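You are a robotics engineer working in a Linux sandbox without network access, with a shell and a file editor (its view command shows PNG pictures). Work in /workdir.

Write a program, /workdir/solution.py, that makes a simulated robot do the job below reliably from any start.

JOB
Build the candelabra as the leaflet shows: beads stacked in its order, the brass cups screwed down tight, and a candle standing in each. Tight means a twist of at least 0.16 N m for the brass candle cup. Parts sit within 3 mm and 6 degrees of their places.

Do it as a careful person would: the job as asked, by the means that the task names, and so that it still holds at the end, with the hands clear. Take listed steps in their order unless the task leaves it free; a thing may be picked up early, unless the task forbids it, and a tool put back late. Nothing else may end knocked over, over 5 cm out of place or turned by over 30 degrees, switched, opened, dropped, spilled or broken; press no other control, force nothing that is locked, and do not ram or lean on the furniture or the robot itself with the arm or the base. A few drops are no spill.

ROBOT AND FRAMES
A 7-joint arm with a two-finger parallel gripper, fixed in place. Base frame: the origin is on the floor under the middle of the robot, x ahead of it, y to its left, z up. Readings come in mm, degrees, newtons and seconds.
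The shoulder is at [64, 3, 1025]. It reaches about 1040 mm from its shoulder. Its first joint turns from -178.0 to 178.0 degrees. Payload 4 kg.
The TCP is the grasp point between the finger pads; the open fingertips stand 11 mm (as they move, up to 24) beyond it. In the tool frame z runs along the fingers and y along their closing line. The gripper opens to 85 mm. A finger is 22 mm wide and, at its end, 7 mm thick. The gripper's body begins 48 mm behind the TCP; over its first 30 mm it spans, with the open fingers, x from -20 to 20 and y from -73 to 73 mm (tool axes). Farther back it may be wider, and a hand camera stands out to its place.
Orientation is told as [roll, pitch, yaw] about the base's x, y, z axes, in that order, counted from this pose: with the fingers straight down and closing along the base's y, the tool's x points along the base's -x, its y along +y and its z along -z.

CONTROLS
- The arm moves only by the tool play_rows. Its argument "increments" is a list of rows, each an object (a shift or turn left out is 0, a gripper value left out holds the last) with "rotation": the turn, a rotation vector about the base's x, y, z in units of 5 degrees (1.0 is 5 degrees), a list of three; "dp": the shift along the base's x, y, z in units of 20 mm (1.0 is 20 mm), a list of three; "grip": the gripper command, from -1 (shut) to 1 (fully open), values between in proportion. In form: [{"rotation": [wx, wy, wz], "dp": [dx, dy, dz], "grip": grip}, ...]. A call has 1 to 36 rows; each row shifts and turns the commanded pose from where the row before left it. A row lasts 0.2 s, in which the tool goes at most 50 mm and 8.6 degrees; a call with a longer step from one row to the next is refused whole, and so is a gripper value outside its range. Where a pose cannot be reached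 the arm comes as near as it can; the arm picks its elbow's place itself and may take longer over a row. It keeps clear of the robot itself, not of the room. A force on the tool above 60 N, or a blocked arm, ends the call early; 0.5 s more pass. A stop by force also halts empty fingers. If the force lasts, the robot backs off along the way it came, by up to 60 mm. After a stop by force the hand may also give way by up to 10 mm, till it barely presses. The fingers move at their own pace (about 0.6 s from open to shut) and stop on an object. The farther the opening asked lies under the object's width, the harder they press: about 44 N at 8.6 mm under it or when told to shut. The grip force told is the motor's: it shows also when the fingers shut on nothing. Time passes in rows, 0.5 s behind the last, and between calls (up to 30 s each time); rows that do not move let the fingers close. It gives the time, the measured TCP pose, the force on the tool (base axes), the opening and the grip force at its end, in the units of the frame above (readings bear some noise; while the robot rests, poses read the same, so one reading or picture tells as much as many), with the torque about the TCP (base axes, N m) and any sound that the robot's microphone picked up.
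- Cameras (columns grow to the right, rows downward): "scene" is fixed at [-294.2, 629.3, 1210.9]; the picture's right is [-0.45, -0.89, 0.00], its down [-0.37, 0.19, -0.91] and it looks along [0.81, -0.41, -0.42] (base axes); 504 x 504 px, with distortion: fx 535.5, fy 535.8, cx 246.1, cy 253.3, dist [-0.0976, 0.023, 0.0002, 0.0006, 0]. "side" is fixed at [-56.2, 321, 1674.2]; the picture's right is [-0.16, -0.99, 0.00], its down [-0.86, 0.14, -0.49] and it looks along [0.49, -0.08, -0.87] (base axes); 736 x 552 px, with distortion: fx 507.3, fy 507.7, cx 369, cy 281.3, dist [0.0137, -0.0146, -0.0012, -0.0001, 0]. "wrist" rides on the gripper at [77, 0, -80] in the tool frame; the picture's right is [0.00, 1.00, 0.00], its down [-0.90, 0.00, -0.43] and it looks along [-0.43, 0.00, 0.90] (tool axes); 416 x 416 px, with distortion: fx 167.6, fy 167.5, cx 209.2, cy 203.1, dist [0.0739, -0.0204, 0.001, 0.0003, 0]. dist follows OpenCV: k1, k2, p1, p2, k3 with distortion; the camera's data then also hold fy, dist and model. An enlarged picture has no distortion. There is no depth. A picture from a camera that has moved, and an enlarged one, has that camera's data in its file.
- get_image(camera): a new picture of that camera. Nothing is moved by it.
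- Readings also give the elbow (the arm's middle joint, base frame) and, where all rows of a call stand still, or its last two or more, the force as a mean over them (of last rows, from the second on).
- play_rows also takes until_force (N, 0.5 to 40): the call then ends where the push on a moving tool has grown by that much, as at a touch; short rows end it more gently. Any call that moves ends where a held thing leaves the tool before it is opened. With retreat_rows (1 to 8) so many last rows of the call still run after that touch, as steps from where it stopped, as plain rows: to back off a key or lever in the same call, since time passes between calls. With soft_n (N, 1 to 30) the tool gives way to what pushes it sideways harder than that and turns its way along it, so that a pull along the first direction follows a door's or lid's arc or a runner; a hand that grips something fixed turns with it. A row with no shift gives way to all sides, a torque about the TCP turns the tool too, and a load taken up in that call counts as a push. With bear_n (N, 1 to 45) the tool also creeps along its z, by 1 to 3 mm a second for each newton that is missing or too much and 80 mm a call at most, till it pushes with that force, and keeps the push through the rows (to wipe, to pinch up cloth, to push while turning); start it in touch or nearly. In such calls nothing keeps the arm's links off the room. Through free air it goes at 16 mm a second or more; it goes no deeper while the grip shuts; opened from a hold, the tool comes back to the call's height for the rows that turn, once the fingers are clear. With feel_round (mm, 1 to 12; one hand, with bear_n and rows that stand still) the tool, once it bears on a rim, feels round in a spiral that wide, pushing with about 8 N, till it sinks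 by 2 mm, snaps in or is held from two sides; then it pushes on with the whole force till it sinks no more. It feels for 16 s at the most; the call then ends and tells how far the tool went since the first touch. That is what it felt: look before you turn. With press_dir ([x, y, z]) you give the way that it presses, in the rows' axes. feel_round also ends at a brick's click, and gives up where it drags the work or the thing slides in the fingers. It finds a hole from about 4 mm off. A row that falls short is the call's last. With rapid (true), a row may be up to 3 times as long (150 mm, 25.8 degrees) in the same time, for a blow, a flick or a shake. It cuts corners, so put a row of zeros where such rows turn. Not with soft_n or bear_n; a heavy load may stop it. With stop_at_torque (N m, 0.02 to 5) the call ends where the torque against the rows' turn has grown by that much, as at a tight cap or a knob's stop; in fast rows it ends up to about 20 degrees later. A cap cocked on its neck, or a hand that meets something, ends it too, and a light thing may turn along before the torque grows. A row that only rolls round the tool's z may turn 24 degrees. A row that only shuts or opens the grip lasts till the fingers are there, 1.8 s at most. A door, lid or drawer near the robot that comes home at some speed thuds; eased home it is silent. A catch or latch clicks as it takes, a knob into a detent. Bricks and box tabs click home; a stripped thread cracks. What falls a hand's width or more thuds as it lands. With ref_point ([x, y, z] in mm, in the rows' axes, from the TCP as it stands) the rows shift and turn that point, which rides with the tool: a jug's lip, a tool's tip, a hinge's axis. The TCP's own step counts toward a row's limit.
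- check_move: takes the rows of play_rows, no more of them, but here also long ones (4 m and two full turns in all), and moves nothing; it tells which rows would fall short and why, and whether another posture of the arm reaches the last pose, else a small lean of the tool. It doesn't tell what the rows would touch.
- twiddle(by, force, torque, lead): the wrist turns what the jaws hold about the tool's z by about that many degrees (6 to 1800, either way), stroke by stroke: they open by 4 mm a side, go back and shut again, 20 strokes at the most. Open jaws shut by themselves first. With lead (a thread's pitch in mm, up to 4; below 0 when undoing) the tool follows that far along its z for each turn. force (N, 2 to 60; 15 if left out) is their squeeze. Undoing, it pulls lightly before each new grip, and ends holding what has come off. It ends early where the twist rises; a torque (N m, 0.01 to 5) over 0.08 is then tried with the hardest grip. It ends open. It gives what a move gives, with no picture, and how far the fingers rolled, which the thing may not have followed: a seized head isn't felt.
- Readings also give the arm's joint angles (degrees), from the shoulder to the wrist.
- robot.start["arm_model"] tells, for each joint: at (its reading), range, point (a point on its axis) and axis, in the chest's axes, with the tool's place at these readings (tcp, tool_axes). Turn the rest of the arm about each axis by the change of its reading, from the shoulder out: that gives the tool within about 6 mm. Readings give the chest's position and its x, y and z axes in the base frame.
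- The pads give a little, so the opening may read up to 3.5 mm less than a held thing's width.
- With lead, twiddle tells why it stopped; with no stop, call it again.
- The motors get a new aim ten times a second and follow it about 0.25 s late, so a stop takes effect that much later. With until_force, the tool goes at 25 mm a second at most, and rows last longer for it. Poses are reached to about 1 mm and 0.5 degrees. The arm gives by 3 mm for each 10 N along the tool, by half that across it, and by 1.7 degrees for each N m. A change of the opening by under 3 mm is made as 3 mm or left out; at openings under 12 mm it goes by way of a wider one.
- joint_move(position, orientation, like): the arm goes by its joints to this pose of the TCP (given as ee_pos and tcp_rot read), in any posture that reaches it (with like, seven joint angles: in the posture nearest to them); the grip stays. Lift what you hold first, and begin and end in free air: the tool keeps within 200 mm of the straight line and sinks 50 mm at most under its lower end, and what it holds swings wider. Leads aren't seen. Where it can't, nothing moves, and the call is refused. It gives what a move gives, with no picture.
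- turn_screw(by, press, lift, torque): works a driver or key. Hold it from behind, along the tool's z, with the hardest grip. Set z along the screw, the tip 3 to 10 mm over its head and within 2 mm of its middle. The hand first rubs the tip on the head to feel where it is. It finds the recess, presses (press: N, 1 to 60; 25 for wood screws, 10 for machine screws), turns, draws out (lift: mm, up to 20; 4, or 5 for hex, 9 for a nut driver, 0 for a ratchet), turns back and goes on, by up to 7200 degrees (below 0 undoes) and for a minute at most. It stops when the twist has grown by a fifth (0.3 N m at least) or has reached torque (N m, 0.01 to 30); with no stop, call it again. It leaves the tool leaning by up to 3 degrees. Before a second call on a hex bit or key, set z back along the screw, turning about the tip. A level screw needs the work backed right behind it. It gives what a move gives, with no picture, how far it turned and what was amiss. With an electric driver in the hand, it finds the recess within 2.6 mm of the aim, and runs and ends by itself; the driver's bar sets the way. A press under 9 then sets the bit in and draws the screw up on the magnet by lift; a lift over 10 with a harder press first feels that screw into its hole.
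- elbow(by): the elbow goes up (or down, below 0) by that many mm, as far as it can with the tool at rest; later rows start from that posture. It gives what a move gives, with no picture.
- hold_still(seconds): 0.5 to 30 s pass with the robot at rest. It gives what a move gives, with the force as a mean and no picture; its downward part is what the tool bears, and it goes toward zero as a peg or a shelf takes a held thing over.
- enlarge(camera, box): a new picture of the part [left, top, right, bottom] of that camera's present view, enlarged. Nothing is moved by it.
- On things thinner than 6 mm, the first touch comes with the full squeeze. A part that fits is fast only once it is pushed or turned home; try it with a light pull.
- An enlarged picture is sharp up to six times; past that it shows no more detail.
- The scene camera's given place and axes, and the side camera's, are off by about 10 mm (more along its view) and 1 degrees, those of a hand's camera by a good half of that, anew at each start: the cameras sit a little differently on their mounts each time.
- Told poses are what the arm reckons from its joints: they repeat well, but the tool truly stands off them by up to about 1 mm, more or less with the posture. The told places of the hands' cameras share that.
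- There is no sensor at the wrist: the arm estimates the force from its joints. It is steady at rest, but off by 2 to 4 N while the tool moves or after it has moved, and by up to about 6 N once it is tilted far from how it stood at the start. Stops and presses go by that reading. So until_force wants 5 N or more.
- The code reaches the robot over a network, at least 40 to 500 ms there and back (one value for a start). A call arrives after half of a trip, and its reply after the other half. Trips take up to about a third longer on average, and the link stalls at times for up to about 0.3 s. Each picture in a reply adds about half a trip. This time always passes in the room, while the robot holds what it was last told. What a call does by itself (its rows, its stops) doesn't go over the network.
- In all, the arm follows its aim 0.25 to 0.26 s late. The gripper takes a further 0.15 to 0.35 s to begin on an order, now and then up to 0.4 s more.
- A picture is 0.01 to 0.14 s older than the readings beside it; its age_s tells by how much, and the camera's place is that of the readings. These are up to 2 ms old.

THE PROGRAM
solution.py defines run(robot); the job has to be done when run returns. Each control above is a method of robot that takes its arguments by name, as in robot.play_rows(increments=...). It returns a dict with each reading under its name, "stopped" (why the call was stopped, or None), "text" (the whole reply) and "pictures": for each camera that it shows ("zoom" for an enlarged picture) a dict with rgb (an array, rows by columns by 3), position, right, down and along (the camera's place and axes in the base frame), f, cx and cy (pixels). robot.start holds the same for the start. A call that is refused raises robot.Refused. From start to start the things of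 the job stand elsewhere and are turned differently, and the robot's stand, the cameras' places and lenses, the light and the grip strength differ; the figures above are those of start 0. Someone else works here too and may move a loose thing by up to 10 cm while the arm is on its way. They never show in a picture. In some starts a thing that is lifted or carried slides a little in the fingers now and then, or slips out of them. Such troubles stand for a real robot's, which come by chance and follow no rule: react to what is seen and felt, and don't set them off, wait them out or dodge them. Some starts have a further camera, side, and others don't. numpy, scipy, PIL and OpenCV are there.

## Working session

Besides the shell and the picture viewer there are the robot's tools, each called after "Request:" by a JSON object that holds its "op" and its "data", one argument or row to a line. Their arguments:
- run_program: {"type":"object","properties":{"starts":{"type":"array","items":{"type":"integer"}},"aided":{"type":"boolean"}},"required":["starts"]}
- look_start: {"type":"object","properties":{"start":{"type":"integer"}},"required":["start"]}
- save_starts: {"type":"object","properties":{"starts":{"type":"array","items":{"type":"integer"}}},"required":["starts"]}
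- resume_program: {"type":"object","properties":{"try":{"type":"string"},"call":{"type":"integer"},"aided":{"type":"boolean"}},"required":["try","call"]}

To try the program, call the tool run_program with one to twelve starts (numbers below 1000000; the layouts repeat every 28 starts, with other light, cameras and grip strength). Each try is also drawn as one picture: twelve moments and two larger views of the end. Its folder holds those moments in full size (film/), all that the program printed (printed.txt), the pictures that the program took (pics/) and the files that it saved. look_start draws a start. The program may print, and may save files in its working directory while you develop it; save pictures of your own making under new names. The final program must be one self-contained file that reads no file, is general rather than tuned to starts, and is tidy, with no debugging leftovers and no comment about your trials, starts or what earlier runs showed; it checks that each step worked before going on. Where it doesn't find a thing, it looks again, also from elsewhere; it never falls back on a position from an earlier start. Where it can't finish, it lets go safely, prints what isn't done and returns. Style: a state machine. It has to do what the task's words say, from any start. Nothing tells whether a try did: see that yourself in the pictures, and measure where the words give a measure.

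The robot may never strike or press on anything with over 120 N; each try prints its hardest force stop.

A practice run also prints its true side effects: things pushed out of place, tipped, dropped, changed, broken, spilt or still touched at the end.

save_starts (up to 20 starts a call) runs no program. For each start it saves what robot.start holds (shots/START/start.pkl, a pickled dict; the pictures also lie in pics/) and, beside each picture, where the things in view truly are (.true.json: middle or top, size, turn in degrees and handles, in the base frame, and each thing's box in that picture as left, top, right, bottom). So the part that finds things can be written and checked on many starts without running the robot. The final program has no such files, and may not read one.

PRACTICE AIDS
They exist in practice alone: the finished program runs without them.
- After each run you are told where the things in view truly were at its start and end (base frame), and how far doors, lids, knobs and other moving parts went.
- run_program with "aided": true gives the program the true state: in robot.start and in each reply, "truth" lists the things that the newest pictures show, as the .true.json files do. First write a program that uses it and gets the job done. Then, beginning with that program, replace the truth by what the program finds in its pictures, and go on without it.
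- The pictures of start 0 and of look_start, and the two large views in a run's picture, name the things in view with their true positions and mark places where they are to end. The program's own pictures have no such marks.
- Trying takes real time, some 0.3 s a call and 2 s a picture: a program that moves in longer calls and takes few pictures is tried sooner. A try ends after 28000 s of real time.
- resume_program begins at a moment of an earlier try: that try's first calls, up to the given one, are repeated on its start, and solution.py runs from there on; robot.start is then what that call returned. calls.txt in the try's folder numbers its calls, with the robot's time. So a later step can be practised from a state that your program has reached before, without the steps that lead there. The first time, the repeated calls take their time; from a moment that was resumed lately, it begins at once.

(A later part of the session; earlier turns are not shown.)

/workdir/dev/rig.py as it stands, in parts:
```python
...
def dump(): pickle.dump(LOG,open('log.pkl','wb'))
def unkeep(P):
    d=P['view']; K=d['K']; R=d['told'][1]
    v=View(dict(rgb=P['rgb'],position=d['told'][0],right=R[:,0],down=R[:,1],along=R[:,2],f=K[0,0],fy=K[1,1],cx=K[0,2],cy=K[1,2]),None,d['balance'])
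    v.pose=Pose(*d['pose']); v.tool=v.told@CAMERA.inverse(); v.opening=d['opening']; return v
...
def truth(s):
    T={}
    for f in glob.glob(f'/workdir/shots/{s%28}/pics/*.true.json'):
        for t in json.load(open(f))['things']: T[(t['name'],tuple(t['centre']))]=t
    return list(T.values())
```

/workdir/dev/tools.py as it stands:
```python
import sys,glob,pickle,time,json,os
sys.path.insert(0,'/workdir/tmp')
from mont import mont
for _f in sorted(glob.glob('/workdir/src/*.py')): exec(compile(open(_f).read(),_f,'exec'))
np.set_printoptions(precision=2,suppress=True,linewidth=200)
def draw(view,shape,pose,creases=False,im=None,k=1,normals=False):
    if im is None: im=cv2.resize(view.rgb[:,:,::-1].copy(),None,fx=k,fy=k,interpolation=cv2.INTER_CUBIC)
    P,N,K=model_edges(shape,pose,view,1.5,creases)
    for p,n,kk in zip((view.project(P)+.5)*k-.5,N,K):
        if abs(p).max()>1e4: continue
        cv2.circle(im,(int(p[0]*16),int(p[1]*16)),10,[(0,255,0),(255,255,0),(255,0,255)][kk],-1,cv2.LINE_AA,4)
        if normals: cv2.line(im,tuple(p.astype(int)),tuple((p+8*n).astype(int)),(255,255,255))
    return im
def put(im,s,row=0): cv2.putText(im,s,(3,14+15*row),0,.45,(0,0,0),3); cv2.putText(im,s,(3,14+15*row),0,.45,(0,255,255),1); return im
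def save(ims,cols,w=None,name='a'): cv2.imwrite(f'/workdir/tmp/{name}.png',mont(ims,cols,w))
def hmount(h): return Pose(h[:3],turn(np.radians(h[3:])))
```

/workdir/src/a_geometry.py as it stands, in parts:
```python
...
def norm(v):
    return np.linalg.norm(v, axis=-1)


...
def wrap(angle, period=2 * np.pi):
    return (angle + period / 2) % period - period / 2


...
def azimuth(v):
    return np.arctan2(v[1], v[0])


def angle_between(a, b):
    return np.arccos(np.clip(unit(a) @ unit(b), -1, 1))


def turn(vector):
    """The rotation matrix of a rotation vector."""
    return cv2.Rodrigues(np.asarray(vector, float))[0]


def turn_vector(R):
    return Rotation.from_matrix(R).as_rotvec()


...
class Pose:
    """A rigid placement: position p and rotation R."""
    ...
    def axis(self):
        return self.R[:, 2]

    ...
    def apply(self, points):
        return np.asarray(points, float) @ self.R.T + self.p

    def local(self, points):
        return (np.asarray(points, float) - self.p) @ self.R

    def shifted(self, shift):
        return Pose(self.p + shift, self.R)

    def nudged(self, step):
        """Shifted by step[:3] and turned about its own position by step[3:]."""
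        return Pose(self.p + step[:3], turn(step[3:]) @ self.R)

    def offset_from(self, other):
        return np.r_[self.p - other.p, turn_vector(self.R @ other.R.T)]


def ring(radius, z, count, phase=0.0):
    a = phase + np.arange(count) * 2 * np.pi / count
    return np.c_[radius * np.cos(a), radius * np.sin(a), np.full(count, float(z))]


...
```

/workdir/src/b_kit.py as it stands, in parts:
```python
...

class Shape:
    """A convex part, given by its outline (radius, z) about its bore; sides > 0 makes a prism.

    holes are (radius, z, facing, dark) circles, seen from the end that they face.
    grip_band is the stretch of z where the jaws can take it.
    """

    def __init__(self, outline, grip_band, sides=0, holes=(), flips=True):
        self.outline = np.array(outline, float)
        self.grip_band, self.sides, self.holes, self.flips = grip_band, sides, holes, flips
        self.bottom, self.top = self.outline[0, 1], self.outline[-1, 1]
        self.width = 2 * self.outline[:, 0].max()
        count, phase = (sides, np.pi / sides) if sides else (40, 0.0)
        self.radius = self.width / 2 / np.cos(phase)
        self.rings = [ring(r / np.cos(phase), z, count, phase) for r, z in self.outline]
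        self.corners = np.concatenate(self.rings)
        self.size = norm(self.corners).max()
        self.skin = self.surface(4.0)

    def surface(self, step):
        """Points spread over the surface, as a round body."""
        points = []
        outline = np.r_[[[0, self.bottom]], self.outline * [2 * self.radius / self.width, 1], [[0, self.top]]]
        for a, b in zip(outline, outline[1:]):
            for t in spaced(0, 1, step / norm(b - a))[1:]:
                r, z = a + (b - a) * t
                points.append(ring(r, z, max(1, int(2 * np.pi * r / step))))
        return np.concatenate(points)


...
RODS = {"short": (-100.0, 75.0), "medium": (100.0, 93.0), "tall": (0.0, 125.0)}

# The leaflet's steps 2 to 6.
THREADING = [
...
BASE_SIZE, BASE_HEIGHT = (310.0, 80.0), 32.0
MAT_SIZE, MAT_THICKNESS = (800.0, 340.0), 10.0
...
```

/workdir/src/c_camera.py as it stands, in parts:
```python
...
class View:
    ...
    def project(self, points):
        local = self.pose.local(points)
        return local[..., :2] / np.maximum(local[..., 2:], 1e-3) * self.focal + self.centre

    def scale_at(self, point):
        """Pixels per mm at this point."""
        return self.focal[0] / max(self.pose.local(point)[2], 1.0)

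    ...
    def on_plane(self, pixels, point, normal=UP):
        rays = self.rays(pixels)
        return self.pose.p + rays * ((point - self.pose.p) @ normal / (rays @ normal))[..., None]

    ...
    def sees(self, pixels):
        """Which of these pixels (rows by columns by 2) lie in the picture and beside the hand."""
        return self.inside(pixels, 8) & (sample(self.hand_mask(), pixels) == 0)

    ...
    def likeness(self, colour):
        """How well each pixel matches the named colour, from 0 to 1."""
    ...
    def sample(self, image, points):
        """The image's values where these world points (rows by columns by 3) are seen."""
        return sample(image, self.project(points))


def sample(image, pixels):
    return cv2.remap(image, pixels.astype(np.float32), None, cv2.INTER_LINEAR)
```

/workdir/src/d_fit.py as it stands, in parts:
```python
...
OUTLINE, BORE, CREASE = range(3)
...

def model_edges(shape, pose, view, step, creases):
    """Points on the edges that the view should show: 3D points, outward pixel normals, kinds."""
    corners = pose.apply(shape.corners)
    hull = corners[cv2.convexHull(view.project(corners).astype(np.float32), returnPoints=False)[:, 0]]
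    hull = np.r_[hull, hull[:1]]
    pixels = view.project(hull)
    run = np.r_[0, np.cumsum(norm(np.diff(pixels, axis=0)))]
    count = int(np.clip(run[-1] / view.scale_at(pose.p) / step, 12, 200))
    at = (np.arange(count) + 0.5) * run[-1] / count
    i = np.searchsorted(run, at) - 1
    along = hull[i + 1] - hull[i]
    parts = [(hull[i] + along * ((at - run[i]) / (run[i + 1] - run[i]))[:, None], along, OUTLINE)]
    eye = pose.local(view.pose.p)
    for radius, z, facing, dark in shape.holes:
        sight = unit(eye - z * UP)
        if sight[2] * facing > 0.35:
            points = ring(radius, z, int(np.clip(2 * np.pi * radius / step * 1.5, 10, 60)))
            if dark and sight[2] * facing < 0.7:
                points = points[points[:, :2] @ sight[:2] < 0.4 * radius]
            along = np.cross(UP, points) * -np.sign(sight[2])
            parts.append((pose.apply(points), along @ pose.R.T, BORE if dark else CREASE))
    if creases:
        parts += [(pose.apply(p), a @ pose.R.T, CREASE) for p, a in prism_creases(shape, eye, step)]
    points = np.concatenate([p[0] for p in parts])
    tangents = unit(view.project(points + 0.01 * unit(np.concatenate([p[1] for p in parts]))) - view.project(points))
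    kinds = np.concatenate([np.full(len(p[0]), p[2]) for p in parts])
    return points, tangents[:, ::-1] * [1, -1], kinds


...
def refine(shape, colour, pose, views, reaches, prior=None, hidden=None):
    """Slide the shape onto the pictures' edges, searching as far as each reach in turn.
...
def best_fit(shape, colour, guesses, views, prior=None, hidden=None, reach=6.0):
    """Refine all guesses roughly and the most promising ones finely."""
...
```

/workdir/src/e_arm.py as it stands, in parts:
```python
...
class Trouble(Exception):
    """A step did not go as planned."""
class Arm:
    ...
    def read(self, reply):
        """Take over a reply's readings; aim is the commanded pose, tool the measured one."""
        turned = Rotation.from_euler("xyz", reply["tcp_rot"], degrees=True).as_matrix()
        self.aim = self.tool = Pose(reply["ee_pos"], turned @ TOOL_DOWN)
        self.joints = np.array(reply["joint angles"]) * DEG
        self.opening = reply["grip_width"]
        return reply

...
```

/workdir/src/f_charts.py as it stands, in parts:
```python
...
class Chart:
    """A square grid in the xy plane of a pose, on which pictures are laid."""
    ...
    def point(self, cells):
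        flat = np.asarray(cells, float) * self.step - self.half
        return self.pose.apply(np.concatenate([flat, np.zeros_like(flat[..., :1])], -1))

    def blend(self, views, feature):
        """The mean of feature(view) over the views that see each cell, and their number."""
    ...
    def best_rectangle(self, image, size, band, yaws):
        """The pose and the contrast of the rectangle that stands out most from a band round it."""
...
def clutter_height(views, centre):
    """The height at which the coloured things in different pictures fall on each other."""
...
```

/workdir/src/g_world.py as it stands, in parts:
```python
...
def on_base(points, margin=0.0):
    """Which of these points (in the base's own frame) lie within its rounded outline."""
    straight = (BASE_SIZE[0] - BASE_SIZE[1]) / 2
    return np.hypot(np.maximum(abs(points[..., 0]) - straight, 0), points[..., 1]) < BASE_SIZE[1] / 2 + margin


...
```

View /workdir/tmp/a.png

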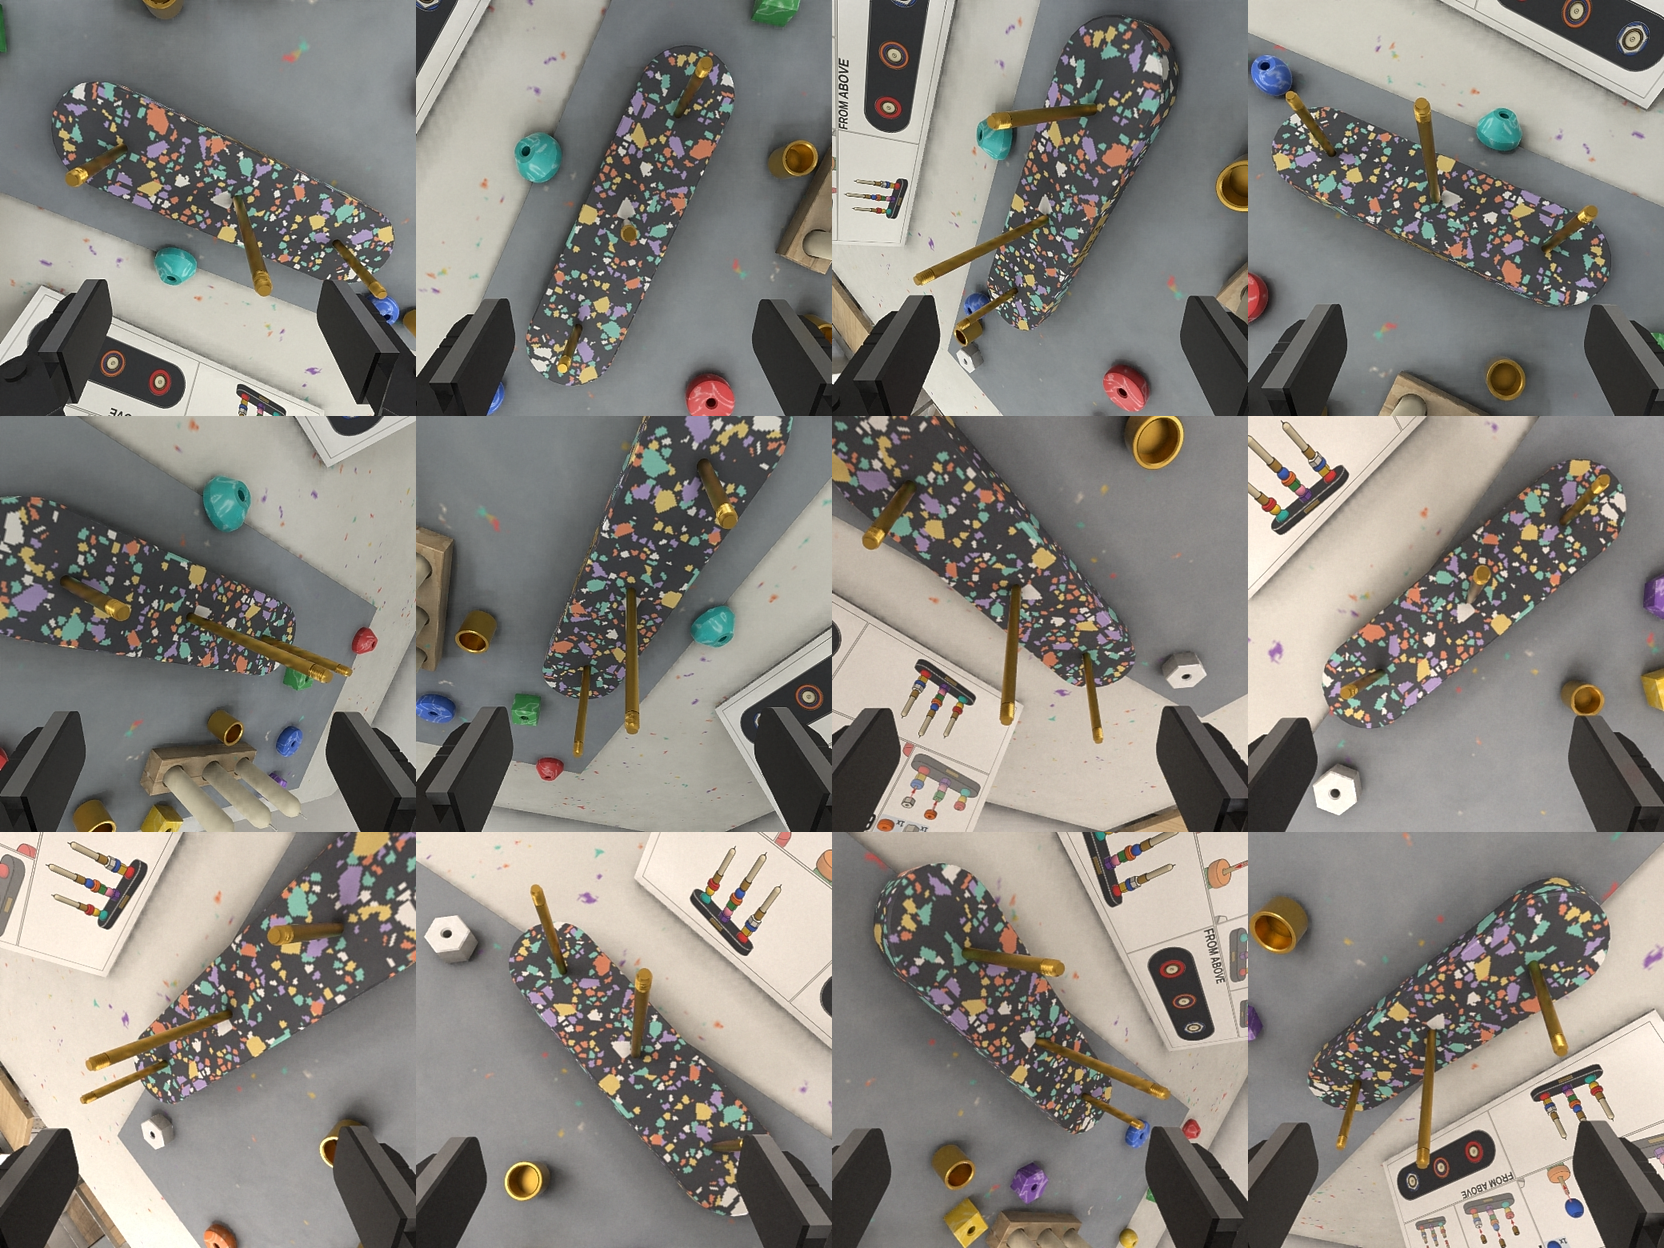

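```bash
cd /workdir; python - <<'E'
import re
p='src/b_kit.py'; s=open(p).read()
s=s.replace('''class Shape:
    """A convex part,''','''class Solid:
    """A rigid thing made of convex pieces, each given by its corners."""

    sides, holes = 0, ()

    def __init__(self, *pieces):
        self.pieces, self.corners = pieces, np.concatenate(pieces)
        self.size = norm(self.corners).max()


class Shape(Solid):
    """A convex part,''')
s=s.replace('''        self.corners = np.concatenate(self.rings)
        self.size = norm(self.corners).max()
''','''        super().__init__(np.concatenate(self.rings))
''')
s=s.replace('''# The leaflet's steps''','''ROD_SET = Solid(*[np.r_[ring(4, 0, 16), ring(4, height - 1, 16), ring(3.2, height, 16)] + place * X_AXIS
                  for place, height in RODS.values()])

# The leaflet's steps''')
open(p,'w').write(s)
p='src/d_fit.py'; s=open(p).read()
old=s[s.index('    corners = pose.apply(shape.corners)\n'):s.index('    eye = pose.local(view.pose.p)')]
s=s.replace(old,'''    parts = [silhouette(pose.apply(piece), view, step) + (OUTLINE,) for piece in shape.pieces]
''')
s=s.replace('''def model_edges(''','''def silhouette(corners, view, step):
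    """Evenly spread points on the outline of a convex piece, and the outline's direction at each."""
    hull = corners[cv2.convexHull(view.project(corners).astype(np.float32), returnPoints=False)[:, 0]]
    hull = np.r_[hull, hull[:1]]
    run = np.r_[0, np.cumsum(norm(np.diff(view.project(hull), axis=0)))]
    count = int(np.clip(run[-1] / view.scale_at(corners.mean(0)) / step, 12, 200))
    at = (np.arange(count) + 0.5) * run[-1] / count
    i = np.searchsorted(run, at) - 1
    along = hull[i + 1] - hull[i]
    return hull[i] + along * ((at - run[i]) / (run[i + 1] - run[i]))[:, None], along


def model_edges(''')
open(p,'w').write(s)
E
cat > src/h_base.py <<'E'


# ----------------------------------------------------------------------------- the base and the camera's mount

def features(image, mask):
    """The places and descriptors of the SIFT features in an image that runs from 0 to 1."""
    sift = cv2.SIFT_create(contrastThreshold=0.03, enable_precise_upscale=True)
    keys, looks = sift.detectAndCompute(np.uint8(255 * np.clip(image, 0, 1)), np.uint8(mask))
    return np.array([key.pt for key in keys]).reshape(-1, 2), looks


def flat_matches(first, second, tolerance):
    """The indices of those features of two images that match and lie on one plane."""
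    if min(len(first[0]), len(second[0])) < 8:
        return np.zeros((2, 0), int)
    pairs = np.array([(a.queryIdx, a.trainIdx) for a, b in cv2.BFMatcher().knnMatch(first[1], second[1], k=2)
                      if a.distance < 0.75 * b.distance], int).reshape(-1, 2)
    if len(pairs) < 8:
        return np.zeros((2, 0), int)
    _, agree = cv2.findHomography(first[0][pairs[:, 0]], second[0][pairs[:, 1]], cv2.RANSAC, tolerance)
    return pairs[agree.ravel() > 0].T


def laid_on(chart, view):
    """The view's brightness laid on the chart, and which cells it sees."""
    pixels = view.project(chart.points)
    grey = view.rgb.mean(-1, dtype=np.float32)
    return sample(grey / np.percentile(grey, 99), pixels), view.sees(pixels)


def flecks(view, base, margin):
    """The features on and round the base's top: their cells, descriptors and pixels in the view."""
    chart = Chart(base, BASE_SIZE[0] / 2 + margin, 0.6)
    image, seen = laid_on(chart, view)
    cells, looks = features(image, seen & on_base(base.local(chart.points), margin))
    return cells, looks, view.project(chart.point(cells))


def calibrate(views, base):
    """Find the camera's mount and the plane of the base's top, which make its flecks fall on each other.

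    Each view may stand a little off its told pose; the views are left at their best poses.
    """
    found = [flecks(view, base, 25.0) for view in views]
    anchor = found[np.argmin([view.pose.axis[2] for view in views])]
    pixels = np.full((len(views), len(anchor[0]), 2), np.nan)
    for row, own in zip(pixels, found):
        mine, theirs = flat_matches(own, anchor, 1.2)
        row[theirs] = own[2][mine]
    pixels = pixels[:, np.isfinite(pixels[..., 0]).sum(0) >= 3]
    seen = np.isfinite(pixels[..., 0])
    if (seen.sum(1) >= 25).sum() < 4:
        raise Trouble("the base's pattern isn't seen well enough")
    scale = np.r_[[8.0] * 3, [0.02] * 3, 20, 0.2, 0.2, ([0.4] * 3 + [0.06 * DEG] * 3) * len(views)]

    def arrange(x):
        x = x * scale
        mount = Pose().nudged(x[:6])
        for view, error in zip(views, x[9:].reshape(-1, 6)):
            view.pose = (view.told @ mount).nudged(error)
        return mount, base.nudged(np.r_[0, 0, x[6:9], 0])

    def misses(x):
        top = arrange(x)[1]
        hits = np.array([view.on_plane(own, top.p, top.axis)[:, :2] for view, own in zip(views, pixels)])
        return np.r_[(hits - np.nanmean(hits, 0))[seen].ravel() / 0.2, x]

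    return arrange(least_squares(misses, np.zeros(len(scale)), loss="soft_l1", f_scale=2.0).x)


def stiffness(pose, shift, rise, tilt, spin):
    """A prior for refine(): how far the pose may shift, rise, tilt and spin, as standard deviations."""
    return pose, np.diag(1 / np.square([shift, shift, rise, tilt, tilt, spin]))


def fit_base(views, top):
    """The base's pose in the plane of top, from its dark outline and then its rods."""
    chart = Chart(top, 230, 1.5)
    rough, _ = chart.best_rectangle(chart.blend(views, speckle)[0], (292, BASE_SIZE[1]), 12,
                                    np.arange(-12, 12.1, 1) * DEG)
    guesses = [rough @ Pose([shift, 0, 0], turn(UP * yaw)) for shift in (-6, 0, 6) for yaw in (0, np.pi)]
    fit = best_fit(ROD_SET, "brass", guesses, views, lambda guess: stiffness(guess, 50, 0.05, 0.02 * DEG, 1))
    if fit.support < 0.3:
        raise Trouble("the rods aren't seen")
    return fit


class Pattern:
    """The flecks on the base's top, by which one picture tells where the base is."""

    def __init__(self, views, base):
        chart = Chart(base, BASE_SIZE[0] / 2, 0.6)
        layers = np.ma.array([np.ma.array(image, mask=~seen) for image, seen in (laid_on(chart, v) for v in views)])
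        self.flecks = features(np.ma.median(layers, 0).filled(0), on_base(base.local(chart.points), -2))
        self.points = base.local(chart.point(self.flecks[0]))

    def locate(self, views, base, margin, slack):
        """The base's pose, sought within margin of this one; slack is how far it may have risen, in mm."""
        sights = []
        for view in views:
            own = flecks(view, base, margin)
            mine, theirs = flat_matches(own, self.flecks, 1.5)
            if len(mine) >= 14:
                sights.append((view, own[2][mine], self.points[theirs]))
        if not sights:
            return None
        scale = np.array([100, 100, slack, slack / 500, slack / 500, 1])

        def misses(x):
            pose = base.nudged(x * scale)
            return np.concatenate([(view.project(pose.apply(points)) - pixels).ravel() / 0.5
                                   for view, pixels, points in sights] + [x])

        return base.nudged(least_squares(misses, np.zeros(6), loss="soft_l1", f_scale=2.0).x * scale)
E
cat > dev/sv.py <<'E'
from rig import *
def logof(s): return sorted(glob.glob(f'/workdir/runs/01[89]_start{s}/log.pkl')+glob.glob(f'/workdir/runs/02[0-9]_start{s}/log.pkl'))[0]
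def load(s):
    L=pickle.load(open(logof(s),'rb')); G={}
    for P in L: G.setdefault(P['tag'],[]).append(unkeep(P))
    b=G['cal'][0].balance
    for v in G['over']: v.balance=b
    return G
def rough(G):
    sh=np.array([64,3,1025.]); V=G['over']; z=clutter_height(V,sh)
    ch=Chart(Pose([500,0,z-12]),800,6)
    mat,ms=ch.best_rectangle(ch.blend(V,matness)[0],MAT_SIZE,25,np.arange(0,180,3)*DEG)
    if mat.R[:,1]@(mat.p-sh)<0: mat=mat@Pose(R=turn(UP*np.pi))
    c2=Chart(mat.shifted([0,0,32]),520,4)
    base,bs=c2.best_rectangle(c2.blend(G['near'],speckle)[0],(290,80),20,np.arange(0,180,4)*DEG)
    return mat,base
STARTS=list(range(12))+[19]
E
cat > dev/t6.py <<'E'
from sv import *
ims=[]
for s in STARTS:
    G=load(s); mat,base=rough(G); t0=time.time()
    V=G['cal']; mount,top=calibrate(V,base); t1=time.time()
    f=fit_base(V,top); b=f.pose; t2=time.time()
    tr=[t for t in truth(s) if 'base' in t['name']][0]
    pat=Pattern(V,b); E=[]
    for v in V:
        v.pose=v.told@mount; q=pat.locate([v],b,10,1.0); E.append(q.apply([0,0,100])-b.apply([0,0,100]) if q else [9,9,9])
    print(s,mount.p,np.degrees(turn_vector(mount.R)),'base',b.apply([0,0,46.5])-tr['centre'],'yaw %.1f'%wrap(azimuth(b.R[:,0])/DEG-tr['yaw'],360),'tilt %.2f'%(angle_between(b.axis,UP)/DEG),tr['tilt'],'z %.1f sup %.2f'%(b.p[2],f.support),np.std(E,0),len(pat.points),'%.1f %.1f %.1f'%(t1-t0,t2-t1,time.time()-t2))
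    pickle.dump((mount.p,mount.R,b.p,b.R,mat.p,mat.R),open(f'/workdir/tmp/cal{s}.pkl','wb'))
    if s in (1,5,19):
        for v in V[:2]: ims.append(draw(v,ROD_SET,b,k=2))
save(ims,3,560)
E
cd dev; python t6.py
```

```text
Traceback (most recent call last):
  File "/workdir/dev/t6.py", line 6, in <module>
    f=fit_base(V,top); b=f.pose; t2=time.time()
  File "/workdir/src/h_base.py", line 84, in fit_base
    raise Trouble("the rods aren't seen")
tools.Trouble: the rods aren't seen
```

```bash
cd /workdir/dev; cat > t7.py <<'E'
from sv import *
s=int(sys.argv[1]);G=load(s); mat,base=rough(G); V=G['cal']; mount,top=calibrate(V,base); print(mount.p,top.p,top.axis,base.p)
chart = Chart(top, 230, 1.5); im=chart.blend(V, speckle)[0]
rough_, _ = chart.best_rectangle(im, (292, BASE_SIZE[1]), 12,np.arange(-12, 12.1, 1) * DEG)
print(rough_.p,azimuth(rough_.R[:,0])/DEG)
guesses = [rough_ @ Pose([shift, 0, 0], turn(UP * yaw)) for shift in (-6, 0, 6) for yaw in (0, np.pi)]
f = best_fit(ROD_SET, "brass", guesses, V, lambda guess: stiffness(guess, 50, 0.05, 0.02 * DEG, 1)); print(f.pose.p,f.score,f.support)
save([draw(v,ROD_SET,f.pose,k=2) for v in V[:3]]+[cv2.cvtColor(np.uint8(255*x),8) for x in (im,V[0].likeness('brass'),V[1].likeness('brass'))],3,560)
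E
python t7.py 0
```

```text
[  0.19 -32.3  269.48] [599.05 286.77 779.5 ] [0. 0. 1.] [599.05 286.77 779.  ]
[628.05 210.4  779.64] -55.99993592376207
[624.69 215.38 779.63] -inf 0.0
```

View /workdir/tmp/a.png

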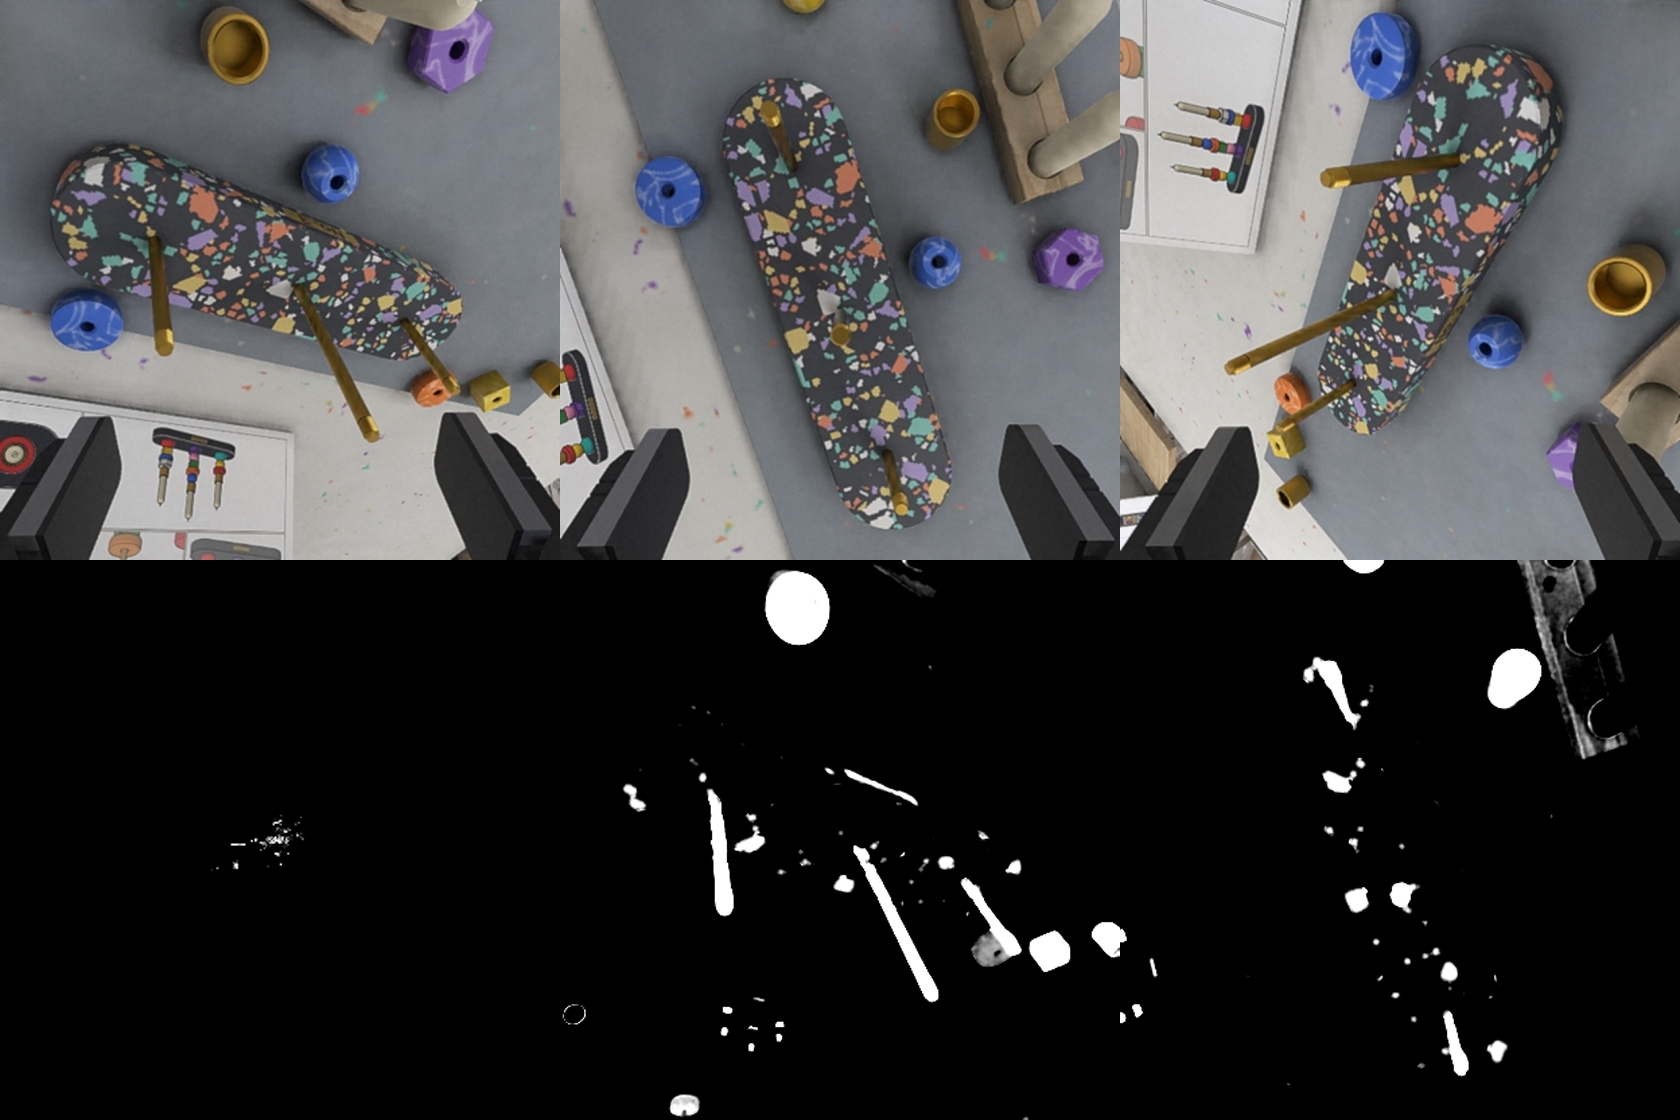

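```bash
cd /workdir; python - <<'E'
p='src/h_base.py'; s=open(p).read()
s=s.replace('''        hits = np.array([view.on_plane(own, top.p, top.axis)[:, :2] for view, own in zip(views, pixels)])
        return np.r_[(hits - np.nanmean(hits, 0))[seen].ravel() / 0.2, x]

    return arrange(least_squares(misses, np.zeros(len(scale)), loss="soft_l1", f_scale=2.0).x)
''','''        points = np.nanmean([view.on_plane(own, top.p, top.axis) for view, own in zip(views, pixels)], 0)
        return ([view.project(points) for view in views] - pixels)[seen].ravel() / 0.25

    return arrange(most_likely(misses, len(scale)))
''')
s=s.replace('''                                   for view, pixels, points in sights] + [x])

        return base.nudged(least_squares(misses, np.zeros(6), loss="soft_l1", f_scale=2.0).x * scale)''','''                                   for view, pixels, points in sights])

        return base.nudged(most_likely(misses, 6) * scale)''')
s=s.replace('''def laid_on(''','''def most_likely(misses, count):
    """The unknowns that keep themselves and misses(x) small, all in standard deviations; outliers count little."""
    return least_squares(lambda x: np.r_[2 * np.arcsinh(misses(x) / 2), x], np.zeros(count)).x


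def laid_on(''')
open(p,'w').write(s)
E
cd dev; python t6.py
```

```text
0 [-0.64 -3.21  2.51] [-0.18  0.08  0.6 ] base [-1.13  0.3  -0.33] yaw -1.0 tilt 0.11 0 z 780.2 sup 0.55 [0.2  0.3  0.58] 1295 1.1 0.5 0.7
1 [-3.56  3.84 -2.67] [-0.47  0.11 -0.26] base [ 0.97 -1.03  0.57] yaw 0.1 tilt 0.09 0 z 781.1 sup 0.77 [0.2  0.19 0.55] 1439 1.2 0.5 0.8
2 [4.57 2.19 3.03] [ 0.09 -0.35 -0.44] base [ 0.43 -0.88  0.12] yaw 0.2 tilt 0.12 0 z 780.6 sup 0.75 [0.42 0.36 0.23] 1093 1.0 0.4 0.7
3 [ 0.94 -4.45  0.37] [-0.31 -0.06  0.18] base [ 1.25 -2.66  0.1 ] yaw 1.4 tilt 0.01 0 z 780.6 sup 0.55 [0.06 0.07 0.18] 1094 1.0 0.5 0.8
4 [ 5.4  -1.28  3.29] [-0.6   0.49 -0.32] base [-1.45  1.08  1.02] yaw -0.0 tilt 0.19 0 z 781.5 sup 0.46 [0.35 0.33 0.5 ] 842 0.9 0.5 0.7
5 [4.19 5.99 2.17] [-0.14  0.09  0.37] base [0.14 0.02 0.43] yaw -0.3 tilt 0.07 0 z 780.9 sup 0.73 [0.16 0.11 0.22] 1237 1.2 0.5 0.8
6 [-3.36 -2.09  0.7 ] [-0.03 -0.3   0.6 ] base [ 0.82 -1.34  0.15] yaw -0.9 tilt 0.06 0 z 780.6 sup 0.62 [0.24 0.05 0.19] 1038 1.1 0.5 0.8
7 [ 4.85 -2.55 -4.71] [ 0.21 -0.03  0.03] base [0.64 0.56 0.41] yaw -0.3 tilt 0.15 0 z 780.9 sup 0.75 [0.08 0.11 0.09] 864 1.0 0.5 0.7
8 [0.72 1.84 0.47] [-0.24 -0.07 -0.19] base [0.02 0.2  0.49] yaw -0.2 tilt 0.06 0 z 781.0 sup 0.58 [0.12 0.16 0.19] 885 0.9 0.5 0.7
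9 [0.38 0.28 0.37] [ 0.17 -0.33  0.54] base [ 0.37 -0.19 -0.46] yaw -0.2 tilt 0.03 0 z 780.0 sup 0.54 [0.16 0.11 0.07] 1025 1.0 0.4 0.7
10 [0.05 6.9  2.72] [ 0.06 -0.14  0.47] base [ 0.44  0.18 -0.21] yaw -0.3 tilt 0.05 0 z 780.3 sup 0.82 [0.13 0.12 0.18] 1340 1.2 0.5 0.9
11 [ 2.28 -3.19 -0.67] [-0.24 -0.23 -0.45] base [ 0.42 -0.1   0.68] yaw 0.0 tilt 0.08 0 z 781.2 sup 0.79 [0.3  0.14 0.21] 1380 1.3 0.5 0.9
19 [-2.64 -1.05 -0.78] [ 0.48 -0.48 -0.59] base [-0.33  0.23  0.81] yaw -0.3 tilt 10.70 11 z 780.1 sup 0.85 [0.2  0.08 0.4 ] 1032 1.2 0.6 0.9
```

```bash
cd /workdir/dev; cat > t7.py <<'E'
from sv import *
ims=[]
for s in map(int,sys.argv[1:]):
    G=load(s); mat,base=rough(G); V=G['cal']; mount,top=calibrate(V,base); print(mount.p,top.p,top.axis,base.p)
    print(np.array([v.pose.offset_from(v.told@mount)*np.r_[1,1,1,57.3,57.3,57.3] for v in V]))
    f=fit_base(V,top); print(f.pose.p,f.score,f.support)
    for k in range(3):
        f=refine(ROD_SET,'brass',f.pose,V,(3,2,2,1.5,1,1,.8),stiffness(f.pose,50,.05,.02*DEG,1)); print(f.pose.p,azimuth(f.pose.R[:,0])/DEG,f.score,f.support)
    ims+=[draw(v,ROD_SET,f.pose,k=2) for v in V[:3]]
save(ims,3,600)
E
python t7.py 3 9
```

```text
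[ 0.94 -4.45  0.37] [650.65 222.14 780.59] [0. 0. 1.] [650.65 222.14 787.  ]
[[-0.1  -0.03 -0.16  0.04  0.01  0.  ]
 [-0.14  0.07 -0.01 -0.01 -0.04 -0.06]
 [ 0.05  0.09  0.19 -0.    0.01  0.03]
 [-0.08 -0.   -0.17 -0.04 -0.01 -0.01]
 [ 0.14 -0.05  0.28  0.05  0.02  0.04]
 [ 0.14 -0.08 -0.14  0.    0.02  0.  ]]
[642.25 227.33 780.6 ] 46.03839637854616 0.5474404722644577
[642.2  227.55 780.61] 169.4017410957166 45.50830458278705 0.5467127271740102
[642.15 227.64 780.62] 169.38042434026582 45.97575099246982 0.5503106115980659
[642.13 227.7  780.63] 169.3689691478111 46.428419881462695 0.5516729696058779
[0.38 0.28 0.37] [418.89 444.31 780.05] [0. 0. 1.] [418.89 444.31 771.  ]
[[-0.01 -0.12  0.06 -0.    0.   -0.02]
 [ 0.07 -0.13 -0.11 -0.   -0.04 -0.02]
 [-0.11  0.22 -0.02 -0.02 -0.    0.04]
 [-0.13 -0.02 -0.02 -0.02  0.02 -0.01]
 [ 0.23 -0.    0.08  0.03  0.02 -0.  ]
 [-0.05  0.05  0.01  0.01 -0.01  0.01]]
[428.34 435.81 780.04] 39.26551871766693 0.5449125646665087
[428.61 435.59 780.04] 139.9006702995566 40.853390427426795 0.5501998861816906
[428.78 435.41 780.04] 139.92740982263092 40.682810404880136 0.5454617891167797
[428.9  435.29 780.04] 139.94611152344524 40.18234625302581 0.5426028427306955
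```

View /workdir/tmp/a.png

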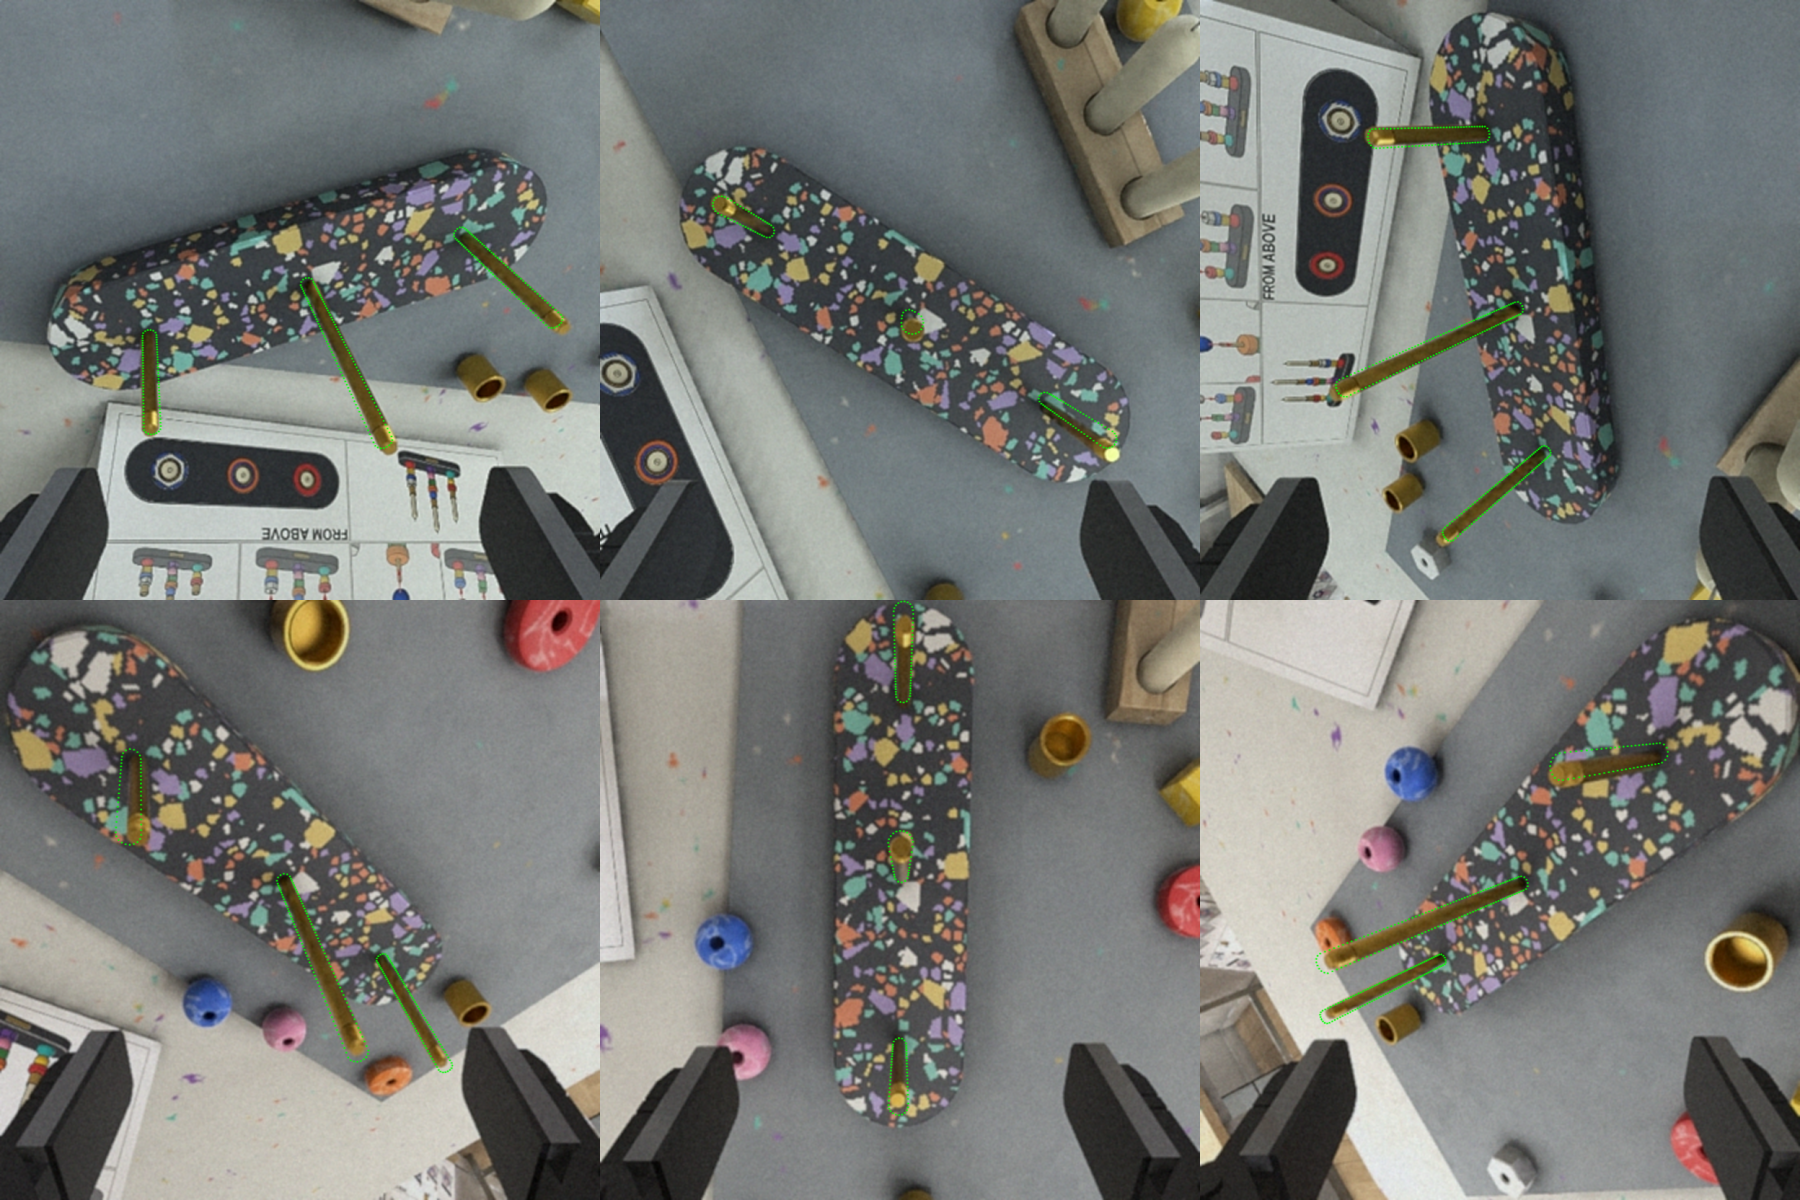

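```bash
cd /workdir/dev; sed -i "s/V=G\['cal'\]; mount,top=calibrate(V,base); t1/V=G['cal']; mount,top=calibrate(V+G['near'],base); t1/" t6.py; python - <<'E'
p='/workdir/src/h_base.py'; s=open(p).read()
s=s.replace("anchor = found[np.argmin([view.pose.axis[2] for view in views])]","anchor = found[np.argmin([angle_between(view.pose.p - base.p, UP) for view in views[:6]])]")
open(p,'w').write(s)
E
python t6.py
```

```text
0 [-0.62 -2.58 -4.36] [-0.17  0.04  0.63] base [-0.71 -0.66 -0.55] yaw -0.6 tilt 0.10 0 z 779.9 sup 0.78 [0.29 0.34 0.54] 1276 2.5 0.4 0.6
1 [-3.49  3.65 -0.84] [-0.47  0.1  -0.25] base [ 0.94 -0.85  0.39] yaw 0.1 tilt 0.09 0 z 780.9 sup 0.79 [0.19 0.15 0.54] 1502 2.7 0.4 0.8
2 [4.54 1.83 6.82] [ 0.08 -0.36 -0.45] base [ 0.47 -0.35  0.17] yaw -0.0 tilt 0.11 0 z 780.7 sup 0.81 [0.38 0.4  0.25] 1114 2.3 0.5 0.7
3 [ 0.95 -5.09  6.98] [-0.29 -0.07  0.2 ] base [ 0.32 -0.19  0.16] yaw 0.0 tilt 0.03 0 z 780.7 sup 0.87 [0.07 0.05 0.19] 1099 2.4 0.4 0.7
4 [ 5.5  -0.57 -2.9 ] [-0.57  0.53 -0.38] base [-0.09  0.15  0.92] yaw 0.2 tilt 0.16 0 z 781.4 sup 0.63 [0.4  0.33 0.53] 822 1.4 0.4 0.7
5 [4.19 5.62 5.27] [-0.13  0.07  0.38] base [ 0.29 -0.07  0.32] yaw -0.2 tilt 0.08 0 z 780.8 sup 0.80 [0.14 0.15 0.19] 1254 2.6 0.5 0.8Traceback (most recent call last):
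  File "/workdir/dev/t6.py", line 6, in <module>
    f=fit_base(V,top); b=f.pose; t2=time.time()
  File "/workdir/src/h_base.py", line 89, in fit_base
    raise Trouble("the rods aren't seen")
tools.Trouble: the rods aren't seen
```

```bash
cd /workdir/dev; python - <<'E'
p='/workdir/src/h_base.py'; s=open(p).read()
s=s.replace('''    if min(len(first[0]), len(second[0])) < 8:
        return np.zeros((2, 0), int)
''','''    none = np.zeros((2, 0), int)
    if min(len(first[0]), len(second[0])) < ENOUGH_MATCHES:
        return none
''').replace('''    if len(pairs) < 8:
        return np.zeros((2, 0), int)
    _, agree = cv2.findHomography(first[0][pairs[:, 0]], second[0][pairs[:, 1]], cv2.RANSAC, tolerance)
    return pairs[agree.ravel() > 0].T
''','''    pairs = pairs[np.unique(pairs[:, 1], return_index=True)[1]]
    if len(pairs) < ENOUGH_MATCHES:
        return none
    _, agree = cv2.findHomography(first[0][pairs[:, 0]], second[0][pairs[:, 1]], cv2.RANSAC, tolerance)
    return pairs[agree.ravel() > 0].T if agree.sum() >= ENOUGH_MATCHES else none
''').replace('''def features(''','''ENOUGH_MATCHES = 15


def features(''').replace("if len(mine) >= 14:","if len(mine):")
open(p,'w').write(s)
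E
python t6.py
```

```text
0 [-0.61 -2.55 -4.54] [-0.18  0.05  0.62] base [-0.74 -0.64 -0.52] yaw -0.5 tilt 0.10 0 z 780.0 sup 0.78 [0.26 0.32 0.56] 1248 3.2 0.5 0.8
1 [-3.5   3.65 -0.84] [-0.47  0.11 -0.26] base [ 0.94 -0.85  0.37] yaw 0.1 tilt 0.09 0 z 780.9 sup 0.80 [0.2  0.15 0.54] 1491 2.6 0.5 0.8
2 [4.54 1.81 6.81] [ 0.08 -0.36 -0.45] base [ 0.48 -0.35  0.15] yaw -0.0 tilt 0.11 0 z 780.6 sup 0.81 [0.38 0.4  0.25] 1100 2.7 0.5 0.7
3 [ 0.95 -5.12  7.  ] [-0.3  -0.07  0.21] base [ 0.33 -0.18  0.14] yaw 0.0 tilt 0.03 0 z 780.6 sup 0.87 [0.07 0.03 0.2 ] 1107 2.6 0.5 0.8
4 [ 5.61 -0.54 -2.7 ] [-0.58  0.49 -0.31] base [-0.13  0.17  1.01] yaw 0.1 tilt 0.17 0 z 781.5 sup 0.63 [0.36 0.38 0.51] 847 1.5 0.5 0.7
5 [4.2  5.61 5.28] [-0.13  0.06  0.39] base [ 0.29 -0.07  0.32] yaw -0.2 tilt 0.07 0 z 780.8 sup 0.80 [0.14 0.15 0.18] 1252 3.0 0.5 0.9Traceback (most recent call last):
  File "/workdir/dev/t6.py", line 6, in <module>
    f=fit_base(V,top); b=f.pose; t2=time.time()
  File "/workdir/src/h_base.py", line 94, in fit_base
    raise Trouble("the rods aren't seen")
tools.Trouble: the rods aren't seen
```

```bash
cd /workdir/dev; cat > t7.py <<'E'
from sv import *
s=6
G=load(s); mat,base=rough(G); V=G['cal']+G['near']
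found = [flecks(view, base, 25.0) for view in V]
k=np.argmin([angle_between(view.pose.p - base.p, UP) for view in V[:6]])
ch=Chart(base,180,.6)
for f in found:
    a,b=flat_matches(f,found[k],1.2); d=(f[0][a]-found[k][0][b])*.6
    print(len(f[0]),len(a),d.mean(0) if len(a) else '',d.std(0) if len(a) else '')
mount,top=calibrate(V,base); print(mount.p,top.p,top.axis,base.p)
print(np.array([v.pose.offset_from(v.told@mount)*np.r_[1,1,1,57.3,57.3,57.3] for v in V]))
E
python t7.py
```

```text
1189 445 [-2.64  4.79] [0.54 0.3 ]
1200 1200 [0. 0.] [0. 0.]
1152 400 [ 3.65 -1.72] [1.15 0.26]
1039 417 [ 8.23 -3.18] [1.15 0.48]
1159 623 [6.81 6.35] [0.47 0.15]
1065 431 [8.9  5.78] [0.41 0.21]
41 0  
887 407 [ 8.13 -0.6 ] [0.25 0.19]
904 370 [6.26 2.91] [0.29 0.18]
59 0  
[-3.3  -1.49 -4.32] [646.71 208.43 780.71] [-0.  0.  1.] [646.71 208.43 779.  ]
[[-0.07  0.03  0.09  0.03 -0.03 -0.03]
 [-0.17  0.06 -0.17 -0.01 -0.01 -0.  ]
 [ 0.28  0.2   0.24 -0.03 -0.01  0.  ]
 [-0.14 -0.01 -0.3   0.01  0.06 -0.  ]
 [ 0.17 -0.03  0.23  0.03  0.   -0.04]
 [-0.28  0.13 -0.04  0.    0.01  0.02]
 [ 0.    0.    0.    0.    0.    0.  ]
 [ 0.12 -0.17  0.09  0.03 -0.01 -0.  ]
 [ 0.1  -0.21 -0.14 -0.02  0.   -0.01]
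 [ 0.    0.    0.    0.    0.    0.  ]]
```

```bash
cd /workdir/dev; cat > t7.py <<'E'
from sv import *
ims=[]
for s in STARTS:
    G=load(s); mat,base=rough(G); V=G['cal']; mount,top=calibrate(V+G['near'],base)
    chart = Chart(top, 230, 1.5); im=chart.blend(V, speckle)[0]
    r, _ = chart.best_rectangle(im, (292, BASE_SIZE[1]), 12,np.arange(-12, 12.1, 1) * DEG)
    tr=[t for t in truth(s) if 'base' in t['name']][0]
    print(s,r.local(tr['centre'])[:2],round(wrap(azimuth(r.R[:,0])/DEG-tr['yaw'],180),1),base.local(tr['centre'])[:2])
    if s in (0,4,6,8): ims.append(cv2.cvtColor(np.uint8(255*im),8))
save(ims,4,300)
E
python t7.py
```

```text
0 [-12.61   2.32] -1.0 [-22.12   7.9 ]
1 [-13.02   0.76] -0.0 [-21.05  -7.05]
2 [13.02  1.61] 0.0 [13.98  3.94]
3 [-10.69  16.47] -1.0 [-11.17   5.49]
4 [-8.82  0.68] 0.0 [25.31 -1.21]
5 [ 9.21 -1.15] -0.0 [-21.29   1.05]
6 [-11.25  -9.93] -6.0 [-30.61   5.56]
7 [-15.53  -1.88] 0.0 [-19.   5.]
8 [-11.82  -0.19] 0.0 [-21.26  -2.64]
9 [-11.2    0.37] -0.0 [12.33 -0.29]
10 [13.02 -0.07] 0.0 [17.   -0.79]
11 [-9.6 -6.8] -4.0 [-10.36   4.99]
19 [-0.44 -0.56] -0.9 [ -3.66 -28.66]
```

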